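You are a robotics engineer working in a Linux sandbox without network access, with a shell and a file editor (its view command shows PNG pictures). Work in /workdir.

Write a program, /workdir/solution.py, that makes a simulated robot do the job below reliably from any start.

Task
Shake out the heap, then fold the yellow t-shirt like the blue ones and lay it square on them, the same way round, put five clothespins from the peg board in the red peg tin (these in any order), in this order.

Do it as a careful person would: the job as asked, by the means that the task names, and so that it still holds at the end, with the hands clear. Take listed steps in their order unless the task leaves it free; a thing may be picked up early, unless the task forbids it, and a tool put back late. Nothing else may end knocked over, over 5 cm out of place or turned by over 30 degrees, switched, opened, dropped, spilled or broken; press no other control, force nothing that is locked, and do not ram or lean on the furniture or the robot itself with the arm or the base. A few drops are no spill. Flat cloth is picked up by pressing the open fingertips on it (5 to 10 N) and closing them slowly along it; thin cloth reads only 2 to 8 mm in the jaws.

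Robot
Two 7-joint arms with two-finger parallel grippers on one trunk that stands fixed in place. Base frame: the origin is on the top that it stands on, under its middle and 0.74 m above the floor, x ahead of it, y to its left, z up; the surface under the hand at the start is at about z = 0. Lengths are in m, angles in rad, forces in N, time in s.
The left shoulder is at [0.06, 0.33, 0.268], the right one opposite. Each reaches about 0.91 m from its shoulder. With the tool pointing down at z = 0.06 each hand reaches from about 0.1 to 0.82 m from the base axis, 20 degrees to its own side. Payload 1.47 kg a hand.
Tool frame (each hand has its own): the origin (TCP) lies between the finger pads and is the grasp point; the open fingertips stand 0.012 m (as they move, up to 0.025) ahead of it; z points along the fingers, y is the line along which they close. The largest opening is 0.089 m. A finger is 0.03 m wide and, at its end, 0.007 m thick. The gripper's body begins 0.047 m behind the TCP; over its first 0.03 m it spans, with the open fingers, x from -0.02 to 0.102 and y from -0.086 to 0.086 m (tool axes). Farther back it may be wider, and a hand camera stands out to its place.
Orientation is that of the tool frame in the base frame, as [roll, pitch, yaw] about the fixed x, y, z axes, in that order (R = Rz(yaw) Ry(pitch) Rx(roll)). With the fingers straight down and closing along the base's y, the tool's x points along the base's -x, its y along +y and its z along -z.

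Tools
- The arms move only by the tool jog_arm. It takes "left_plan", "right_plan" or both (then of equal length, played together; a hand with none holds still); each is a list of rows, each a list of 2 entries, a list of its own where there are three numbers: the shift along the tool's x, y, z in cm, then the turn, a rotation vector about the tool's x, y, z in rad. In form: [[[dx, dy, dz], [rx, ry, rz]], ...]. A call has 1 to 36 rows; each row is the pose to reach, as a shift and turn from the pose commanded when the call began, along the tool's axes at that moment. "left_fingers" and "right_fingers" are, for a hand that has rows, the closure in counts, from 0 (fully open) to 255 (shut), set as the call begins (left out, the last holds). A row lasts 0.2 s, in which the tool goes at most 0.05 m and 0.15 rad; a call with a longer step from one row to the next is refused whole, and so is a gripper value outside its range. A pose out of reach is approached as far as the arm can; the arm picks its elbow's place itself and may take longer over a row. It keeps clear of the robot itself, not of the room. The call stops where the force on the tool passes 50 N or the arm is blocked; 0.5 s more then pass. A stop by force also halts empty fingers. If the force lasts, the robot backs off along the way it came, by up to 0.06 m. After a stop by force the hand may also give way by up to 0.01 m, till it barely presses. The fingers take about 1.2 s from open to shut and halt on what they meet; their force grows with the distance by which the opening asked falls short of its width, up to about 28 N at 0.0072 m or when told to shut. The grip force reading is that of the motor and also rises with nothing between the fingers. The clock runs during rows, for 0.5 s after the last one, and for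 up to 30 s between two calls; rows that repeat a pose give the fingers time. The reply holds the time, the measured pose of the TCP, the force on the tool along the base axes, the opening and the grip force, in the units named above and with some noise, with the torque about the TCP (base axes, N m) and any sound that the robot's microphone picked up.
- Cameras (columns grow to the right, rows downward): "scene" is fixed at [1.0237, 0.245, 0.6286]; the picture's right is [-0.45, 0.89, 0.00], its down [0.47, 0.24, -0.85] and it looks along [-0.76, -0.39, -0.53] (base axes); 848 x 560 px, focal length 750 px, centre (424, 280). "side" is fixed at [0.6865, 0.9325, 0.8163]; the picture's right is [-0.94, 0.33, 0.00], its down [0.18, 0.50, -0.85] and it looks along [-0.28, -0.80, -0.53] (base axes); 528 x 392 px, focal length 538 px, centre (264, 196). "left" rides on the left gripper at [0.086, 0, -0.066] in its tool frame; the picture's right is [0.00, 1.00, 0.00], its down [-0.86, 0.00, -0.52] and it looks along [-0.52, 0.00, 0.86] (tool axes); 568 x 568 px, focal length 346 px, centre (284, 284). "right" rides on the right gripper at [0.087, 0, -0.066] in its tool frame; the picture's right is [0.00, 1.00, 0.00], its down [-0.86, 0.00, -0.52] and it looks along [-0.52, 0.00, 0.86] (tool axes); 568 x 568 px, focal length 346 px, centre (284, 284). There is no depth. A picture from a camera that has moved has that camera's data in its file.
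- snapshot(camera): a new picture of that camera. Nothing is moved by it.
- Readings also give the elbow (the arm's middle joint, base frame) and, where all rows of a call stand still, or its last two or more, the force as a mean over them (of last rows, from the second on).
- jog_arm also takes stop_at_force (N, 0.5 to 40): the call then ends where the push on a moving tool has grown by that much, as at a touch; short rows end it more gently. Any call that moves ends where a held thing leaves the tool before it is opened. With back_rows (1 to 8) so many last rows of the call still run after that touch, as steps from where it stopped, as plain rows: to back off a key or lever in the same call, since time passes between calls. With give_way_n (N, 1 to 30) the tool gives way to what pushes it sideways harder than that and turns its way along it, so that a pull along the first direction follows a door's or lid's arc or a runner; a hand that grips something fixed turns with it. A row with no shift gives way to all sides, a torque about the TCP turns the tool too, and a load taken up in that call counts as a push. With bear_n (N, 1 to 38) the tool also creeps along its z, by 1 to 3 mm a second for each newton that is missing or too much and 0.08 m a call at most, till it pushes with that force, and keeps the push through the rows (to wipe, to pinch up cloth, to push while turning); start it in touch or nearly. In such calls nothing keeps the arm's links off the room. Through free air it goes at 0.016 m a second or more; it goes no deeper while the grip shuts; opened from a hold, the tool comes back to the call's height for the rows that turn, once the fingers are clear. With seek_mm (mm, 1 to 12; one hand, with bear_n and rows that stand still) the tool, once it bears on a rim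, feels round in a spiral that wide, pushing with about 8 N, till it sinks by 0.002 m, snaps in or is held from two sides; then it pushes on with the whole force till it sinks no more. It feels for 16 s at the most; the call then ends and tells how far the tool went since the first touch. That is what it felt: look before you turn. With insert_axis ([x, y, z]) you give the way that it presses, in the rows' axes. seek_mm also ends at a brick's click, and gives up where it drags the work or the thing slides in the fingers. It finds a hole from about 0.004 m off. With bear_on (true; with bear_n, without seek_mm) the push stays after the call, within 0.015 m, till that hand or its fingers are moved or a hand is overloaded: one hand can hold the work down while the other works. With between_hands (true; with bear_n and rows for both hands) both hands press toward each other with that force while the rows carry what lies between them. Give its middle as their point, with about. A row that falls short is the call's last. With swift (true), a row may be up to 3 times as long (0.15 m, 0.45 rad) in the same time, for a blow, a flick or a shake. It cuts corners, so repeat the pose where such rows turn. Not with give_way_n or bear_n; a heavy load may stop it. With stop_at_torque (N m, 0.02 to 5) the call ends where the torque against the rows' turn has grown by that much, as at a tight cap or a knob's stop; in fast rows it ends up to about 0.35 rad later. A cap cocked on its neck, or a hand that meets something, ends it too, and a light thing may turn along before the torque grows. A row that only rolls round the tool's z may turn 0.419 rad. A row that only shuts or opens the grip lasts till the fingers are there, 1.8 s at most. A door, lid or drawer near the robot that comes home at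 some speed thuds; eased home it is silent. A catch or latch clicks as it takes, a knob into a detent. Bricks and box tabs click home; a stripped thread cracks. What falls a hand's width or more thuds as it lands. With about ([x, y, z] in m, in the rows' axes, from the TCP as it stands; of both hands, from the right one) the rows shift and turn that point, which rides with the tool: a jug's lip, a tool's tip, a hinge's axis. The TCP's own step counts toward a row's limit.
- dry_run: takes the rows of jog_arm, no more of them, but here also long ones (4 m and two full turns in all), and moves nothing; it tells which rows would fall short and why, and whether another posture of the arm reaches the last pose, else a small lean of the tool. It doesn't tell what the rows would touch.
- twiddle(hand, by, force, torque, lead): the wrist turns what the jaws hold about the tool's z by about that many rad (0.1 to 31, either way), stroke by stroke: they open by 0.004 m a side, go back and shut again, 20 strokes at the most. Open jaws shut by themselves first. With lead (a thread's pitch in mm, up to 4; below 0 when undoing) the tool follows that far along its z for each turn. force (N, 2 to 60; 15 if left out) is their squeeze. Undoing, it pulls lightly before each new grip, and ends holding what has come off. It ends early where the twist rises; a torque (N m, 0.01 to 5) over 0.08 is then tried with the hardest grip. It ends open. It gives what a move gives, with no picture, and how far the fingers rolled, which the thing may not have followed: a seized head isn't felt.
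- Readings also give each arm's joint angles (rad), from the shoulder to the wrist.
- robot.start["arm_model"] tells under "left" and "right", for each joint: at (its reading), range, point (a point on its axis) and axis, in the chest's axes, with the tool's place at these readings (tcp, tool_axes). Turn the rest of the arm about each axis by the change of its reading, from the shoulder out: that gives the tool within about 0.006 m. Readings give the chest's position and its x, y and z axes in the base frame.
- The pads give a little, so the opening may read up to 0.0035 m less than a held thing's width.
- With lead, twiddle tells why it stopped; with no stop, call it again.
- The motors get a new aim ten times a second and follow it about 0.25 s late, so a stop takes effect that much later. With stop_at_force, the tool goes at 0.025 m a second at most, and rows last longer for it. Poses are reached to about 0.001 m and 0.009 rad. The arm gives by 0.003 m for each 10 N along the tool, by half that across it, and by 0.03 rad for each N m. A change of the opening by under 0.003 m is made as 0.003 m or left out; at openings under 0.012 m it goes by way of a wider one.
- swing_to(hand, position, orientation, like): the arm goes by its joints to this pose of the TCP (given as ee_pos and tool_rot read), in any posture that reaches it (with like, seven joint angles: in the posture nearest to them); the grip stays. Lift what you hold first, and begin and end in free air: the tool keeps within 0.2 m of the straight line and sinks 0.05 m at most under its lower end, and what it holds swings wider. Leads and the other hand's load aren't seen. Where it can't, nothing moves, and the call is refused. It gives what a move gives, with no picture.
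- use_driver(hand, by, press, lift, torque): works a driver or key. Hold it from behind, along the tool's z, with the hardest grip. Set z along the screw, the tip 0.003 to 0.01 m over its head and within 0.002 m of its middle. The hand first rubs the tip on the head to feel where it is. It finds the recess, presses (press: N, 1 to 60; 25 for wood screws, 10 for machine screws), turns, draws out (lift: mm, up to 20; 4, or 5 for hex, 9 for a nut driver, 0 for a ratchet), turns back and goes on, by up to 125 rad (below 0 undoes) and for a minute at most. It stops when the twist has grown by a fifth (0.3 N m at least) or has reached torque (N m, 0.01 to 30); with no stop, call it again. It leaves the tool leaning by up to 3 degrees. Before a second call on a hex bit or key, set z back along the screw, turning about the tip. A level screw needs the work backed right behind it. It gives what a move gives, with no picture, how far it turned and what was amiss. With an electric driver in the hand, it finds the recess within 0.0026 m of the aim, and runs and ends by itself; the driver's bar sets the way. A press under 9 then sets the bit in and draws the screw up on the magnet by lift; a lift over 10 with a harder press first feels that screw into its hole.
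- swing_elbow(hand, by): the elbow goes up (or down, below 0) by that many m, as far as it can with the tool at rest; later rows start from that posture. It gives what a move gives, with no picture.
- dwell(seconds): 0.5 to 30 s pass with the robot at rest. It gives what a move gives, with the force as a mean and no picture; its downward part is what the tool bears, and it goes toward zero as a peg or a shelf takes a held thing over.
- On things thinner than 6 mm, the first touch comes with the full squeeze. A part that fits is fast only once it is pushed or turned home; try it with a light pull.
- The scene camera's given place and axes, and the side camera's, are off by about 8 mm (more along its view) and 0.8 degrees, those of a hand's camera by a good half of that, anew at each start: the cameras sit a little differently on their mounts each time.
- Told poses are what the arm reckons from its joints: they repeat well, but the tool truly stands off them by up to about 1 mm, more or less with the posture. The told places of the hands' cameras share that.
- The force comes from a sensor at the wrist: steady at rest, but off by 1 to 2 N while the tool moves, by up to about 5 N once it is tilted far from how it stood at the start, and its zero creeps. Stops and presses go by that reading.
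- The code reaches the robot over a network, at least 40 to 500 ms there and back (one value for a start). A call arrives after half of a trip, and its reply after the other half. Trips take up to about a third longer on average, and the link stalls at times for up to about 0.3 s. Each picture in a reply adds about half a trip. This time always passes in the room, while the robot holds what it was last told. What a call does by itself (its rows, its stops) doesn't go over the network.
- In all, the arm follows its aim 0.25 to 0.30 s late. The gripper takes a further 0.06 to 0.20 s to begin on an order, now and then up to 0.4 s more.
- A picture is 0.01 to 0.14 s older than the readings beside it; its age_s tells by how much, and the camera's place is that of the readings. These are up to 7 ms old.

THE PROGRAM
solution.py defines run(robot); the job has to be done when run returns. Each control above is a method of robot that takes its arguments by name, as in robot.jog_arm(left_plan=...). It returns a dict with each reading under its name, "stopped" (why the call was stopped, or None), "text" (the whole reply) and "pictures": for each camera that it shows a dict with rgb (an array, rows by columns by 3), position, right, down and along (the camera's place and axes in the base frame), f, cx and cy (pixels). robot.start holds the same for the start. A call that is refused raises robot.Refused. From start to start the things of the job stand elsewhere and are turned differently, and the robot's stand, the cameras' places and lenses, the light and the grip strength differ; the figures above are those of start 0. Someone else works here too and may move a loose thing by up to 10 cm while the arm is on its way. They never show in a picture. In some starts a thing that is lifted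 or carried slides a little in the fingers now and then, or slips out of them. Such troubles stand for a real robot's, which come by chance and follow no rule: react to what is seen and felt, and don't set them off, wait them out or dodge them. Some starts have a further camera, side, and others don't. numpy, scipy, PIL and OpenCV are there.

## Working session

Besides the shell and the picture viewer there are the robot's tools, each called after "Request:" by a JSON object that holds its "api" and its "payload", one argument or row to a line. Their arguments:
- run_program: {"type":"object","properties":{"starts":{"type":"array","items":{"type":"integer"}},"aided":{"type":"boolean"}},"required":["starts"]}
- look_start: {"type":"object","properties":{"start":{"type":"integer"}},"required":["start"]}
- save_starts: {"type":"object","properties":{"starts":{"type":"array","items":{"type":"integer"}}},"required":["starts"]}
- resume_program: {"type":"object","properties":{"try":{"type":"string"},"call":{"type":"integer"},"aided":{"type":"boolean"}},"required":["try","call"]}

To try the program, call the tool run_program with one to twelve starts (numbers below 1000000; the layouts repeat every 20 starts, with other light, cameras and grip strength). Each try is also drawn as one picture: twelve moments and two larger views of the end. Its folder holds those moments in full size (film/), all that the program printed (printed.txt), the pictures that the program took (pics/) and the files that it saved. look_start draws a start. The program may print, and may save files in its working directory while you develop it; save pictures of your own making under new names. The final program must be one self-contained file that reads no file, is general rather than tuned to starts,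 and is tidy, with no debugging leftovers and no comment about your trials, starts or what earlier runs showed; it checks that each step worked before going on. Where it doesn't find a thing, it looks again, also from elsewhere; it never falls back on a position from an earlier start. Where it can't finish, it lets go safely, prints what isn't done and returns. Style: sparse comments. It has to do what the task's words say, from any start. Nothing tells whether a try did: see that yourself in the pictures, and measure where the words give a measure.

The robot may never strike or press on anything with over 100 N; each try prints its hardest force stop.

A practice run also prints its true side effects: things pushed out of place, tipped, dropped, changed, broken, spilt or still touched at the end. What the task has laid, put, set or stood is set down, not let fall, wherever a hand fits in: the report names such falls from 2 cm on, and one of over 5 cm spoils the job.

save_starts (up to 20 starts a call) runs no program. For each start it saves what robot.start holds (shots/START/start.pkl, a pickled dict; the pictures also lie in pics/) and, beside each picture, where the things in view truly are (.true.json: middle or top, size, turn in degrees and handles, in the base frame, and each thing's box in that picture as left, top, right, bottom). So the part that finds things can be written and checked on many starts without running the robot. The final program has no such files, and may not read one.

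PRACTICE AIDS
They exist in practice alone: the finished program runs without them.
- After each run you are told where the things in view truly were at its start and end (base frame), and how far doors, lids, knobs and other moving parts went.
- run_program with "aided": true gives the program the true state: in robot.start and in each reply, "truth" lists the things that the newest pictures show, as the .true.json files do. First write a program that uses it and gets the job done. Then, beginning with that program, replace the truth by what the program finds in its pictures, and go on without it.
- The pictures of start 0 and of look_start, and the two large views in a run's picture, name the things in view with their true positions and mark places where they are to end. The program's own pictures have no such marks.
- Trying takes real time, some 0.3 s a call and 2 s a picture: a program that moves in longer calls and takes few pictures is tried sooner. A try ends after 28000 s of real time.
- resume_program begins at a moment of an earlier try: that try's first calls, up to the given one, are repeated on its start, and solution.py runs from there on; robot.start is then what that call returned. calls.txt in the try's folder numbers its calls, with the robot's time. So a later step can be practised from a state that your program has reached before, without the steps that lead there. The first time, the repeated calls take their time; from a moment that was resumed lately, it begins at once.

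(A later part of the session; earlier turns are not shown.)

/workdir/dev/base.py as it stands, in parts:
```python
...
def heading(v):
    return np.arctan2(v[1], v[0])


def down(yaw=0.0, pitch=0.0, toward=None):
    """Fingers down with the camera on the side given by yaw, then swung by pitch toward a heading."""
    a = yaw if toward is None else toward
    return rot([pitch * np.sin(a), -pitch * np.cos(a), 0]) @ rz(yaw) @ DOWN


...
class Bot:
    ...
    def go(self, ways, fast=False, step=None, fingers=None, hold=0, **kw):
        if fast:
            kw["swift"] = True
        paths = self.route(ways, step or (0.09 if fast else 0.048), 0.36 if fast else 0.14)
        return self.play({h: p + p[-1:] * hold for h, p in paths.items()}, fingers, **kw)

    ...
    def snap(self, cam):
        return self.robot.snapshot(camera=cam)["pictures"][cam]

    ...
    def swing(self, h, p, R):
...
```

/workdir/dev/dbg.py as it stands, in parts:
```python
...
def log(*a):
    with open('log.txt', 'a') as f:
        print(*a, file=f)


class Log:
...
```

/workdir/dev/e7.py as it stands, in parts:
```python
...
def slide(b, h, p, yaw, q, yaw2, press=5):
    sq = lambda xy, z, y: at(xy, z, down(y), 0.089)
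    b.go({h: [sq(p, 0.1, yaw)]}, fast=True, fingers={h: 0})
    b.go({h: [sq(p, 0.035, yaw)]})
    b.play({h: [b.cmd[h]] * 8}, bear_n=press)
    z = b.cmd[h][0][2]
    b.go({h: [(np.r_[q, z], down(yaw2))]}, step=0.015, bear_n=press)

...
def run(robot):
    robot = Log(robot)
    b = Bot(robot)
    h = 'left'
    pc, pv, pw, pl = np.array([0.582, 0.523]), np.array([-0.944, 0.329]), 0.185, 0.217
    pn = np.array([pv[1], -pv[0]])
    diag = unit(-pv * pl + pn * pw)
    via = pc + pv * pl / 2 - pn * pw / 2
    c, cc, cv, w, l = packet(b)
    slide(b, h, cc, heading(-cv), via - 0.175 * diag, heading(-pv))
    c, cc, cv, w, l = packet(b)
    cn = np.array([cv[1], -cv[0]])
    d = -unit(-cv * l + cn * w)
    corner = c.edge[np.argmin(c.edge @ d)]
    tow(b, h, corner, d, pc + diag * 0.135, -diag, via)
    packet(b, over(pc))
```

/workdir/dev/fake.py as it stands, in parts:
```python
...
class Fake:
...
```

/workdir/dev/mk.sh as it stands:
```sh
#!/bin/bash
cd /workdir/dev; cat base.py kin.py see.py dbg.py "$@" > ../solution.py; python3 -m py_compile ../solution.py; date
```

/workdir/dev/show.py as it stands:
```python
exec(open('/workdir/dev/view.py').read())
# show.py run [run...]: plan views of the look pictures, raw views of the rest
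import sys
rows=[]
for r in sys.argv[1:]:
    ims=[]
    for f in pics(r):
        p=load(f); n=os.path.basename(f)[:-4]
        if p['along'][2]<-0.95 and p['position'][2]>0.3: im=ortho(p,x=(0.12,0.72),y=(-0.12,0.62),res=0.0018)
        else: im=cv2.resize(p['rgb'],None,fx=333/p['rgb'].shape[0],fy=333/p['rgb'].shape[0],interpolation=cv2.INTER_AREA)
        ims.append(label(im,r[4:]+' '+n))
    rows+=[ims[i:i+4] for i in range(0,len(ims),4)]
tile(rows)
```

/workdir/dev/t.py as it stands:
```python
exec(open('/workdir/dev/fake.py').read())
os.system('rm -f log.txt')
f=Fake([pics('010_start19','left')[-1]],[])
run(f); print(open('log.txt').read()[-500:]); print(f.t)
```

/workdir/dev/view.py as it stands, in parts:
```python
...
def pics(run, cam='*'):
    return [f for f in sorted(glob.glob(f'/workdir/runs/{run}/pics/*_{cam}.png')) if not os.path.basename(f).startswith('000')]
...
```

```bash
cd /workdir/dev && python3 - <<'E'
s=open('e7.py').read()
s=s.replace("slide(b, h, cc, heading(-cv), via - 0.175 * diag, heading(-pv))","slide(b, h, cc - 0.025 * cv, heading(-cv), via - 0.175 * diag - 0.025 * pv, heading(-pv))")
open('e7.py','w').write(s)
E
./mk.sh model.py e7.py; python3 t.py | grep MISS
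```

```text
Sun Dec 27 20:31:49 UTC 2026
```

Request:
{"api": "resume_program", "payload": {
  "try": "010_start19",
  "call": 101,
  "aided": true
}}

```text
start 19: the program ran to its end; ended at 196 s after 20 calls; force stops 0; side effects: peg tin was pushed out of place; picture: runs/011_start19/film.png
truly, at the start (base frame, m): yellow t-shirt middle [0.531, 0.143, 0.032], its own corners (two of the hem, then the upper outer ends) [[0.535, 0.064, 0.001], [0.527, 0.136, 0.001], [0.629, 0.192, 0.001], [0.454, 0.088, 0.001]], the middle of its top edge [0.554, 0.227, 0.006], 20% lying open; clothespin middle [0.652, -0.236, 0.016], turned 5.0 degrees; peg tin top [0.334, -0.109, 0.004], turned 117.0 degrees; clothespin middle [0.656, -0.33, 0.016], turned 0.0 degrees; clothespin middle [0.644, -0.142, 0.016], turned -172.0 degrees; clothespin middle [0.655, -0.188, 0.016], turned -179.0 degrees; clothespin middle [0.659, -0.282, 0.016], turned -174.0 degrees; washing tub middle [0.356, -0.317, 0.035], turned -2.0 degrees; red peg tin middle [0.334, -0.109, 0.025], turned 117.0 degrees; peg board middle [0.654, -0.236, 0.004], turned -176.0 degrees
truly, at the end (base frame, m): yellow t-shirt middle [0.584, 0.482, 0.051], its own corners (two of the hem, then the upper outer ends) [[0.483, 0.512, 0.058], [0.488, 0.498, 0.047], [0.617, 0.464, 0.052], [0.608, 0.471, 0.057]], the middle of its top edge [0.507, 0.522, 0.062], 29% lying open; clothespin middle [0.652, -0.236, 0.016], turned 5.0 degrees; peg tin top [0.376, -0.099, 0.004], turned 164.0 degrees; clothespin middle [0.656, -0.33, 0.016], turned 0.0 degrees; clothespin middle [0.644, -0.142, 0.016], turned -172.0 degrees; clothespin middle [0.655, -0.188, 0.016], turned -179.0 degrees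; clothespin middle [0.659, -0.282, 0.016], turned -174.0 degrees; washing tub middle [0.356, -0.317, 0.035], turned -2.0 degrees; red peg tin middle [0.376, -0.099, 0.025], turned 164.0 degrees; folded blue t-shirt middle [0.58, 0.518, 0.031], turned 71.0 degrees; folded blue t-shirt middle [0.585, 0.524, 0.01], turned 69.0 degrees
```

```bash
cd /workdir/dev; sed -i 's/x=(0.12,0.72),y=(-0.12,0.62),res=0.0018/x=(0.12,0.76),y=(-0.08,0.7),res=0.0018/' show.py; python3 show.py 011_start19; grep -h "packet\|STOP\|meet\|short" ../runs/011_start19/log.txt | cut -c1-250; grep -A1 "bear" ../runs/011_start19/log.txt | grep " o=" | cut -c1-90
```

```text
packet [0.25  0.184] [-1.  0.] 0.21199998259544373 0.2120000123977661
packet [0.283 0.402] [-0.958  0.287] 0.21225430071353912 0.22010846436023712
packet [0.563 0.502] [-0.946  0.324] 0.2334594428539276 0.2564865052700043
      l p=[0.2751, 0.1844, 0.0313] o=0.0887 F=[-0.2, -0.3, 0.4] q=[0.206, -0.264, 0.48, 2.
      l p=[0.3097, 0.4002, 0.0213] o=0.0893 F=[-0.2, -1.8, 4.2] q=[-0.227, -0.188, -0.058,
      l p=[0.3933, 0.4611, 0.0336] o=0.0601 F=[-0.1, 0.0, 2.1] q=[0.066, 0.056, -0.433, 2.
      l p=[0.3666, 0.4465, 0.0344] o=0.0081 F=[-0.9, -0.2, 6.6] q=[0.065, -0.038, -0.435, 
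```

View /workdir/tmp/a.png

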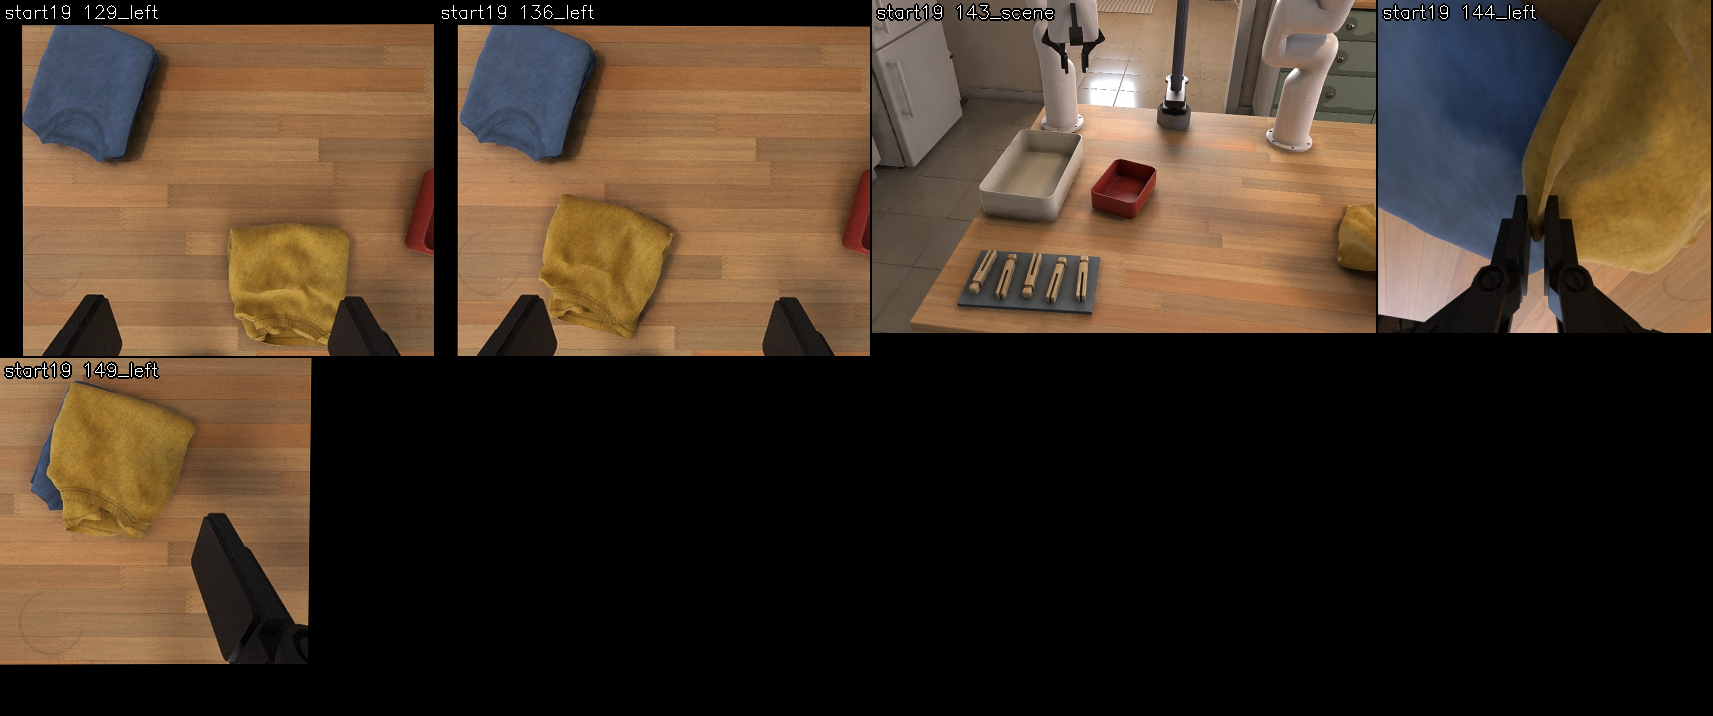

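```bash
cd /workdir/dev && cat > s1.py <<'E'
def over(xy, z, yaw=0.0):
    R = down(yaw, 0.546)
    return np.r_[xy, z] - R @ [0.086, 0, -0.066], R

def run(robot):
    robot = Log(robot)
    b = Bot(robot)
    b.go({'left': [([0.4, 0.16, 0.4], down(0, 0.0))], 'right': [([0.4, -0.25, 0.35], down(0.3, 0.0))]}, fast=True)
    b.swing('right', [0.3, -0.22, 0.3], down(0.3))
    b.swing('left', *over([0.4, 0.18], 0.58))
    b.go({'left': [over([0.4, 0.18], 0.58)]}, fast=True); b.snap('left')
    b.go({'left': [over([0.4, 0.18], 0.58, -1.57)]}, fast=True); b.snap('left')
    b.go({'left': [over([0.5, 0.47], 0.45)]}, fast=True); b.snap('left')
    b.go({'right': [over([0.58, -0.24], 0.36)]}, fast=True); b.snap('right')
    b.go({'right': [over([0.58, -0.24], 0.36, 1.57)]}, fast=True); b.snap('right')
    b.go({'right': [over([0.36, -0.11], 0.36, 0.6)]}, fast=True); b.snap('right')
    import pickle; pickle.dump(robot.truth, open('truth.pkl', 'wb'))
E
./mk.sh s1.py;  cat > t.py <<'E'
exec(open('/workdir/dev/fake.py').read())
os.system('rm -f log.txt')
f=Fake([pics('010_start19','left')[-1]],[])
run(f); print(f.t)
E
python3 t.py
```

```text
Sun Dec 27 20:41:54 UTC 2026
11.299999999999999
```

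Request:
{"api": "run_program", "payload": {
  "starts": [20,1,2,3,4,5,6,7,8,9],
  "aided": true
}}

```text
start 20: the program ran to its end; ended at 15 s after 15 calls; force stops 0; side effects: none; picture: runs/012_start20/film.png
truly, at the start (base frame, m): yellow t-shirt middle [0.427, 0.139, 0.035], its own corners (two of the hem, then the upper outer ends) [[0.383, 0.147, 0.001], [0.433, 0.167, 0.002], [0.543, 0.15, 0.001], [0.387, 0.082, 0.001]], the middle of its top edge [0.457, 0.14, 0.057], 18% lying open; clothespin middle [0.554, -0.382, 0.016], turned 0.0 degrees; peg tin top [0.247, -0.099, 0.004], turned 90.0 degrees; clothespin middle [0.556, -0.335, 0.016], turned -174.0 degrees; clothespin middle [0.541, -0.195, 0.016], turned -172.0 degrees; clothespin middle [0.549, -0.288, 0.016], turned 5.0 degrees; clothespin middle [0.551, -0.241, 0.016], turned -179.0 degrees; washing tub middle [0.304, -0.313, 0.035], turned -1.0 degrees; peg board middle [0.551, -0.288, 0.004], turned -176.0 degrees; red peg tin middle [0.247, -0.099, 0.025], turned 90.0 degrees
truly, at the end (base frame, m): yellow t-shirt middle [0.427, 0.139, 0.035], its own corners (two of the hem, then the upper outer ends) [[0.383, 0.147, 0.001], [0.433, 0.167, 0.002], [0.543, 0.15, 0.001], [0.387, 0.082, 0.001]], the middle of its top edge [0.457, 0.14, 0.057], 18% lying open; clothespin middle [0.554, -0.382, 0.016], turned 0.0 degrees; peg tin top [0.247, -0.099, 0.004], turned 90.0 degrees; clothespin middle [0.556, -0.335, 0.016], turned -174.0 degrees; clothespin middle [0.541, -0.195, 0.016], turned -172.0 degrees; clothespin middle [0.549, -0.288, 0.016], turned 5.0 degrees; clothespin middle [0.551, -0.241, 0.016], turned -179.0 degrees; red peg tin middle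 [0.247, -0.099, 0.025], turned 90.0 degrees; washing tub middle [0.304, -0.313, 0.035], turned -1.0 degrees; folded blue t-shirt middle [0.474, 0.533, 0.031], turned 95.0 degrees; folded blue t-shirt middle [0.472, 0.538, 0.01], turned 92.0 degrees; peg board middle [0.551, -0.288, 0.004], turned -176.0 degrees

start 1: the program ran to its end; ended at 18 s after 15 calls; force stops 0; side effects: none; picture: runs/012_start1/film.png
truly, at the start (base frame, m): yellow t-shirt middle [0.549, 0.137, 0.032], its own corners (two of the hem, then the upper outer ends) [[0.545, 0.216, 0.001], [0.553, 0.144, 0.001], [0.451, 0.087, 0.001], [0.626, 0.192, 0.001]], the middle of its top edge [0.526, 0.052, 0.006], 21% lying open; clothespin middle [0.636, -0.166, 0.016], turned -171.0 degrees; peg tin top [0.337, -0.141, 0.004], turned 96.0 degrees; clothespin middle [0.653, -0.306, 0.016], turned -173.0 degrees; clothespin middle [0.651, -0.353, 0.016], turned 1.0 degrees; clothespin middle [0.647, -0.212, 0.016], turned -178.0 degrees; clothespin middle [0.645, -0.259, 0.016], turned 6.0 degrees; red peg tin middle [0.337, -0.141, 0.025], turned 96.0 degrees
truly, at the end (base frame, m): yellow t-shirt middle [0.549, 0.137, 0.032], its own corners (two of the hem, then the upper outer ends) [[0.545, 0.216, 0.001], [0.553, 0.144, 0.001], [0.451, 0.087, 0.001], [0.626, 0.192, 0.001]], the middle of its top edge [0.526, 0.052, 0.006], 21% lying open; clothespin middle [0.636, -0.166, 0.016], turned -171.0 degrees; peg tin top [0.337, -0.141, 0.004], turned 96.0 degrees; clothespin middle [0.653, -0.306, 0.016], turned -173.0 degrees; clothespin middle [0.651, -0.353, 0.016], turned 1.0 degrees; clothespin middle [0.647, -0.212, 0.016], turned -178.0 degrees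; clothespin middle [0.645, -0.259, 0.016], turned 6.0 degrees; red peg tin middle [0.337, -0.141, 0.025], turned 96.0 degrees; washing tub middle [0.363, -0.327, 0.035], turned -2.0 degrees; folded blue t-shirt middle [0.536, 0.544, 0.031], turned 111.0 degrees; folded blue t-shirt middle [0.533, 0.551, 0.01], turned 109.0 degrees; peg board middle [0.647, -0.259, 0.004], turned -175.0 degrees

start 2: the program ran to its end; ended at 22 s after 15 calls; force stops 0; side effects: none; picture: runs/012_start2/film.png
truly, at the start (base frame, m): yellow t-shirt middle [0.531, 0.143, 0.032], its own corners (two of the hem, then the upper outer ends) [[0.535, 0.064, 0.001], [0.527, 0.136, 0.001], [0.629, 0.192, 0.001], [0.454, 0.088, 0.001]], the middle of its top edge [0.554, 0.228, 0.006], 20% lying open; clothespin middle [0.601, -0.207, 0.016], turned -20.0 degrees; peg tin top [0.361, -0.105, 0.004], turned 80.0 degrees; clothespin middle [0.594, -0.254, 0.016], turned -13.0 degrees; clothespin middle [0.62, -0.163, 0.016], turned 164.0 degrees; clothespin middle [0.63, -0.117, 0.016], turned -15.0 degrees; clothespin middle [0.649, -0.074, 0.016], turned 159.0 degrees; red peg tin middle [0.361, -0.105, 0.025], turned 80.0 degrees; washing tub middle [0.316, -0.322, 0.035], turned -2.0 degrees; peg board middle [0.618, -0.163, 0.004], turned -17.0 degrees
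truly, at the end (base frame, m): yellow t-shirt middle [0.531, 0.143, 0.032], its own corners (two of the hem, then the upper outer ends) [[0.535, 0.064, 0.001], [0.527, 0.136, 0.001], [0.629, 0.192, 0.001], [0.454, 0.088, 0.001]], the middle of its top edge [0.554, 0.228, 0.006], 20% lying open; clothespin middle [0.601, -0.207, 0.016], turned -20.0 degrees; peg tin top [0.361, -0.105, 0.004], turned 80.0 degrees; clothespin middle [0.594, -0.254, 0.016], turned -13.0 degrees; clothespin middle [0.62, -0.163, 0.016], turned 164.0 degrees; clothespin middle [0.63, -0.117, 0.016], turned -15.0 degrees; clothespin middle [0.649, -0.074, 0.016], turned 159.0 degrees; red peg tin middle [0.361, -0.105, 0.025], turned 80.0 degrees; washing tub middle [0.316, -0.322, 0.035], turned -2.0 degrees; folded blue t-shirt middle [0.534, 0.5, 0.031], turned 116.0 degrees; folded blue t-shirt middle [0.532, 0.51, 0.01], turned 113.0 degrees; peg board middle [0.618, -0.163, 0.004], turned -17.0 degrees

start 3: the program ran to its end; ended at 18 s after 15 calls; force stops 0; side effects: none; picture: runs/012_start3/film.png
truly, at the start (base frame, m): yellow t-shirt middle [0.527, 0.139, 0.035], its own corners (two of the hem, then the upper outer ends) [[0.483, 0.147, 0.001], [0.533, 0.167, 0.002], [0.643, 0.149, 0.001], [0.487, 0.082, 0.001]], the middle of its top edge [0.557, 0.14, 0.057], 18% lying open; clothespin middle [0.678, -0.109, 0.016], turned 170.0 degrees; peg tin top [0.321, -0.098, 0.004], turned 81.0 degrees; clothespin middle [0.667, -0.155, 0.016], turned -4.0 degrees; clothespin middle [0.655, -0.248, 0.016], turned -9.0 degrees; clothespin middle [0.666, -0.202, 0.016], turned 175.0 degrees; clothespin middle [0.657, -0.296, 0.016], turned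 -2.0 degrees; washing tub middle [0.369, -0.331, 0.035], turned -1.0 degrees; red peg tin middle [0.321, -0.098, 0.025], turned 81.0 degrees; peg board middle [0.664, -0.202, 0.004], turned -6.0 degrees
truly, at the end (base frame, m): yellow t-shirt middle [0.527, 0.139, 0.035], its own corners (two of the hem, then the upper outer ends) [[0.483, 0.147, 0.001], [0.533, 0.167, 0.002], [0.643, 0.149, 0.001], [0.487, 0.082, 0.001]], the middle of its top edge [0.557, 0.14, 0.057], 18% lying open; clothespin middle [0.678, -0.109, 0.016], turned 170.0 degrees; peg tin top [0.321, -0.098, 0.004], turned 81.0 degrees; clothespin middle [0.667, -0.155, 0.016], turned -4.0 degrees; clothespin middle [0.655, -0.248, 0.016], turned -9.0 degrees; clothespin middle [0.666, -0.202, 0.016], turned 175.0 degrees; clothespin middle [0.657, -0.296, 0.016], turned -2.0 degrees; red peg tin middle [0.321, -0.098, 0.025], turned 81.0 degrees; washing tub middle [0.369, -0.331, 0.035], turned -1.0 degrees; folded blue t-shirt middle [0.528, 0.544, 0.031], turned 75.0 degrees; folded blue t-shirt middle [0.532, 0.553, 0.01], turned 73.0 degrees; peg board middle [0.664, -0.202, 0.004], turned -6.0 degrees

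start 4: the program ran to its end; ended at 18 s after 15 calls; force stops 0; side effects: none; picture: runs/012_start4/film.png
truly, at the start (base frame, m): yellow t-shirt middle [0.531, 0.143, 0.032], its own corners (two of the hem, then the upper outer ends) [[0.535, 0.064, 0.001], [0.527, 0.136, 0.001], [0.629, 0.192, 0.001], [0.454, 0.088, 0.001]], the middle of its top edge [0.554, 0.227, 0.006], 20% lying open; clothespin middle [0.639, -0.215, 0.016], turned -7.0 degrees; peg tin top [0.326, -0.129, 0.004], turned 84.0 degrees; clothespin middle [0.636, -0.262, 0.016], turned 174.0 degrees; clothespin middle [0.624, -0.308, 0.016], turned -12.0 degrees; clothespin middle [0.65, -0.121, 0.016], turned 176.0 degrees; clothespin middle [0.651, -0.169, 0.016], turned 169.0 degrees; washing tub middle [0.392, -0.312, 0.035], turned -1.0 degrees; red peg tin middle [0.326, -0.129, 0.025], turned 84.0 degrees; peg board middle [0.641, -0.215, 0.004], turned 172.0 degrees
truly, at the end (base frame, m): yellow t-shirt middle [0.531, 0.143, 0.032], its own corners (two of the hem, then the upper outer ends) [[0.535, 0.064, 0.001], [0.527, 0.136, 0.001], [0.629, 0.192, 0.001], [0.454, 0.088, 0.001]], the middle of its top edge [0.554, 0.227, 0.006], 20% lying open; clothespin middle [0.639, -0.215, 0.016], turned -7.0 degrees; peg tin top [0.326, -0.129, 0.004], turned 84.0 degrees; clothespin middle [0.636, -0.262, 0.016], turned 174.0 degrees; clothespin middle [0.624, -0.308, 0.016], turned -12.0 degrees; clothespin middle [0.65, -0.121, 0.016], turned 176.0 degrees; clothespin middle [0.651, -0.169, 0.016], turned 169.0 degrees; red peg tin middle [0.326, -0.129, 0.025], turned 84.0 degrees; washing tub middle [0.392, -0.312, 0.035], turned -1.0 degrees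; folded blue t-shirt middle [0.509, 0.449, 0.031], turned 90.0 degrees; folded blue t-shirt middle [0.51, 0.458, 0.01], turned 88.0 degrees; peg board middle [0.641, -0.215, 0.004], turned 172.0 degrees

start 5: the program ran to its end; ended at 17 s after 15 calls; force stops 0; side effects: none; picture: runs/012_start5/film.png
truly, at the start (base frame, m): yellow t-shirt middle [0.549, 0.137, 0.032], its own corners (two of the hem, then the upper outer ends) [[0.545, 0.216, 0.001], [0.553, 0.144, 0.001], [0.451, 0.087, 0.001], [0.626, 0.192, 0.001]], the middle of its top edge [0.526, 0.052, 0.006], 21% lying open; clothespin middle [0.626, -0.115, 0.016], turned -173.0 degrees; peg tin top [0.381, -0.093, 0.004], turned 68.0 degrees; clothespin middle [0.634, -0.303, 0.016], turned -1.0 degrees; clothespin middle [0.632, -0.209, 0.016], turned 4.0 degrees; clothespin middle [0.638, -0.256, 0.016], turned -175.0 degrees; clothespin middle [0.635, -0.162, 0.016], turned 180.0 degrees; washing tub middle [0.345, -0.329, 0.035], turned -1.0 degrees; red peg tin middle [0.381, -0.093, 0.025], turned 68.0 degrees
truly, at the end (base frame, m): yellow t-shirt middle [0.549, 0.137, 0.032], its own corners (two of the hem, then the upper outer ends) [[0.545, 0.216, 0.001], [0.553, 0.144, 0.001], [0.451, 0.087, 0.001], [0.626, 0.192, 0.001]], the middle of its top edge [0.526, 0.052, 0.006], 21% lying open; clothespin middle [0.626, -0.115, 0.016], turned -173.0 degrees; peg tin top [0.381, -0.093, 0.004], turned 68.0 degrees; clothespin middle [0.634, -0.303, 0.016], turned -1.0 degrees; clothespin middle [0.632, -0.209, 0.016], turned 4.0 degrees; clothespin middle [0.638, -0.256, 0.016], turned -175.0 degrees; clothespin middle [0.635, -0.162, 0.016], turned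 180.0 degrees; red peg tin middle [0.381, -0.093, 0.025], turned 68.0 degrees; washing tub middle [0.345, -0.329, 0.035], turned -1.0 degrees; folded blue t-shirt middle [0.491, 0.522, 0.031], turned 122.0 degrees; folded blue t-shirt middle [0.489, 0.533, 0.01], turned 119.0 degrees; peg board middle [0.634, -0.209, 0.004], turned -177.0 degrees

start 6: the program ran to its end; ended at 22 s after 15 calls; force stops 0; side effects: none; picture: runs/012_start6/film.png
truly, at the start (base frame, m): yellow t-shirt middle [0.549, 0.137, 0.032], its own corners (two of the hem, then the upper outer ends) [[0.545, 0.216, 0.001], [0.553, 0.144, 0.001], [0.451, 0.087, 0.001], [0.626, 0.192, 0.001]], the middle of its top edge [0.526, 0.052, 0.006], 21% lying open; clothespin middle [0.624, -0.168, 0.016], turned -172.0 degrees; peg tin top [0.349, -0.115, 0.004], turned 77.0 degrees; clothespin middle [0.662, -0.352, 0.016], turned 16.0 degrees; clothespin middle [0.646, -0.308, 0.016], turned 9.0 degrees; clothespin middle [0.642, -0.26, 0.016], turned -167.0 degrees; clothespin middle [0.628, -0.215, 0.016], turned 14.0 degrees; washing tub middle [0.385, -0.32, 0.035], turned 2.0 degrees; red peg tin middle [0.349, -0.115, 0.025], turned 77.0 degrees; peg board middle [0.64, -0.261, 0.004], turned 12.0 degrees
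truly, at the end (base frame, m): yellow t-shirt middle [0.549, 0.137, 0.032], its own corners (two of the hem, then the upper outer ends) [[0.545, 0.216, 0.001], [0.553, 0.144, 0.001], [0.451, 0.087, 0.001], [0.626, 0.192, 0.001]], the middle of its top edge [0.526, 0.052, 0.006], 21% lying open; clothespin middle [0.624, -0.168, 0.016], turned -172.0 degrees; peg tin top [0.349, -0.115, 0.004], turned 77.0 degrees; clothespin middle [0.662, -0.352, 0.016], turned 16.0 degrees; clothespin middle [0.646, -0.308, 0.016], turned 9.0 degrees; clothespin middle [0.642, -0.26, 0.016], turned -167.0 degrees; clothespin middle [0.628, -0.215, 0.016], turned 14.0 degrees; red peg tin middle [0.349, -0.115, 0.025], turned 77.0 degrees; washing tub middle [0.385, -0.32, 0.035], turned 2.0 degrees; folded blue t-shirt middle [0.571, 0.527, 0.031], turned 116.0 degrees; folded blue t-shirt middle [0.569, 0.537, 0.01], turned 113.0 degrees; peg board middle [0.64, -0.261, 0.004], turned 12.0 degrees

start 7: the program ran to its end; ended at 17 s after 15 calls; force stops 0; side effects: none; picture: runs/012_start7/film.png
truly, at the start (base frame, m): yellow t-shirt middle [0.553, 0.14, 0.035], its own corners (two of the hem, then the upper outer ends) [[0.597, 0.133, 0.001], [0.547, 0.113, 0.002], [0.437, 0.13, 0.001], [0.593, 0.198, 0.001]], the middle of its top edge [0.523, 0.14, 0.057], 18% lying open; clothespin middle [0.589, -0.322, 0.016], turned -28.0 degrees; peg tin top [0.381, -0.126, 0.004], turned 79.0 degrees; clothespin middle [0.629, -0.237, 0.016], turned -23.0 degrees; clothespin middle [0.665, -0.15, 0.016], turned 160.0 degrees; clothespin middle [0.653, -0.196, 0.016], turned 153.0 degrees; clothespin middle [0.614, -0.281, 0.016], turned 158.0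 degrees; washing tub middle [0.336, -0.317, 0.035], turned -2.0 degrees; red peg tin middle [0.381, -0.126, 0.025], turned 79.0 degrees; peg board middle [0.631, -0.237, 0.004], turned 156.0 degrees
truly, at the end (base frame, m): yellow t-shirt middle [0.553, 0.14, 0.035], its own corners (two of the hem, then the upper outer ends) [[0.597, 0.133, 0.001], [0.547, 0.113, 0.002], [0.437, 0.13, 0.001], [0.593, 0.198, 0.001]], the middle of its top edge [0.523, 0.14, 0.057], 18% lying open; clothespin middle [0.589, -0.322, 0.016], turned -28.0 degrees; peg tin top [0.381, -0.126, 0.004], turned 79.0 degrees; clothespin middle [0.629, -0.237, 0.016], turned -23.0 degrees; clothespin middle [0.665, -0.15, 0.016], turned 160.0 degrees; clothespin middle [0.653, -0.196, 0.016], turned 153.0 degrees; clothespin middle [0.614, -0.281, 0.016], turned 158.0 degrees; red peg tin middle [0.381, -0.126, 0.025], turned 79.0 degrees; washing tub middle [0.336, -0.317, 0.035], turned -2.0 degrees; folded blue t-shirt middle [0.591, 0.445, 0.031], turned 88.0 degrees; folded blue t-shirt middle [0.593, 0.456, 0.01], turned 85.0 degrees; peg board middle [0.631, -0.237, 0.004], turned 156.0 degrees

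start 8: the program ran to its end; ended at 19 s after 15 calls; force stops 0; side effects: none; picture: runs/012_start8/film.png
truly, at the start (base frame, m): yellow t-shirt middle [0.527, 0.139, 0.035], its own corners (two of the hem, then the upper outer ends) [[0.483, 0.147, 0.001], [0.533, 0.167, 0.002], [0.643, 0.149, 0.001], [0.487, 0.082, 0.001]], the middle of its top edge [0.557, 0.14, 0.057], 18% lying open; clothespin middle [0.635, -0.343, 0.016], turned -10.0 degrees; peg tin top [0.33, -0.115, 0.004], turned 73.0 degrees; clothespin middle [0.657, -0.156, 0.016], turned 178.0 degrees; clothespin middle [0.648, -0.249, 0.016], turned -5.0 degrees; clothespin middle [0.659, -0.203, 0.016], turned 171.0 degrees; clothespin middle [0.647, -0.297, 0.016], turned 176.0 degrees; washing tub middle [0.371, -0.329, 0.035], turned 2.0 degrees; red peg tin middle [0.33, -0.115, 0.025], turned 73.0 degrees
truly, at the end (base frame, m): yellow t-shirt middle [0.527, 0.139, 0.035], its own corners (two of the hem, then the upper outer ends) [[0.483, 0.147, 0.001], [0.533, 0.167, 0.002], [0.643, 0.149, 0.001], [0.487, 0.082, 0.001]], the middle of its top edge [0.557, 0.14, 0.057], 18% lying open; clothespin middle [0.635, -0.343, 0.016], turned -10.0 degrees; peg tin top [0.33, -0.115, 0.004], turned 73.0 degrees; clothespin middle [0.657, -0.156, 0.016], turned 178.0 degrees; clothespin middle [0.648, -0.249, 0.016], turned -5.0 degrees; clothespin middle [0.659, -0.203, 0.016], turned 171.0 degrees; clothespin middle [0.647, -0.297, 0.016], turned 176.0 degrees; red peg tin middle [0.33, -0.115, 0.025], turned 73.0 degrees; washing tub middle [0.371, -0.329, 0.035], turned 2.0 degrees; folded blue t-shirt middle [0.549, 0.522, 0.031], turned 117.0 degrees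; folded blue t-shirt middle [0.547, 0.534, 0.01], turned 115.0 degrees; peg board middle [0.65, -0.25, 0.004], turned 174.0 degrees

start 9: the program ran to its end; ended at 17 s after 15 calls; force stops 0; side effects: none; picture: runs/012_start9/film.png
truly, at the start (base frame, m): yellow t-shirt middle [0.549, 0.137, 0.032], its own corners (two of the hem, then the upper outer ends) [[0.545, 0.216, 0.001], [0.553, 0.144, 0.001], [0.451, 0.088, 0.001], [0.626, 0.192, 0.001]], the middle of its top edge [0.526, 0.052, 0.006], 21% lying open; clothespin middle [0.622, -0.185, 0.016], turned -163.0 degrees; peg tin top [0.374, -0.113, 0.004], turned 89.0 degrees; clothespin middle [0.643, -0.277, 0.016], turned 14.0 degrees; clothespin middle [0.639, -0.229, 0.016], turned -170.0 degrees; clothespin middle [0.657, -0.322, 0.016], turned -165.0 degrees; clothespin middle [0.662, -0.369, 0.016], turned 9.0 degrees; washing tub middle [0.378, -0.314, 0.035], turned -1.0 degrees; peg board middle [0.645, -0.276, 0.004], turned -167.0 degrees; red peg tin middle [0.374, -0.113, 0.025], turned 89.0 degrees
truly, at the end (base frame, m): yellow t-shirt middle [0.549, 0.137, 0.032], its own corners (two of the hem, then the upper outer ends) [[0.545, 0.216, 0.001], [0.553, 0.144, 0.001], [0.451, 0.088, 0.001], [0.626, 0.192, 0.001]], the middle of its top edge [0.526, 0.052, 0.006], 21% lying open; clothespin middle [0.622, -0.185, 0.016], turned -163.0 degrees; peg tin top [0.374, -0.113, 0.004], turned 89.0 degrees; clothespin middle [0.643, -0.277, 0.016], turned 14.0 degrees; clothespin middle [0.639, -0.229, 0.016], turned -170.0 degrees; clothespin middle [0.657, -0.322, 0.016], turned -165.0 degrees; clothespin middle [0.662, -0.369, 0.016], turned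 9.0 degrees; red peg tin middle [0.374, -0.113, 0.025], turned 89.0 degrees; washing tub middle [0.378, -0.314, 0.035], turned -1.0 degrees; folded blue t-shirt middle [0.504, 0.451, 0.031], turned 112.0 degrees; folded blue t-shirt middle [0.502, 0.459, 0.01], turned 110.0 degrees; peg board middle [0.645, -0.276, 0.004], turned -167.0 degrees
```

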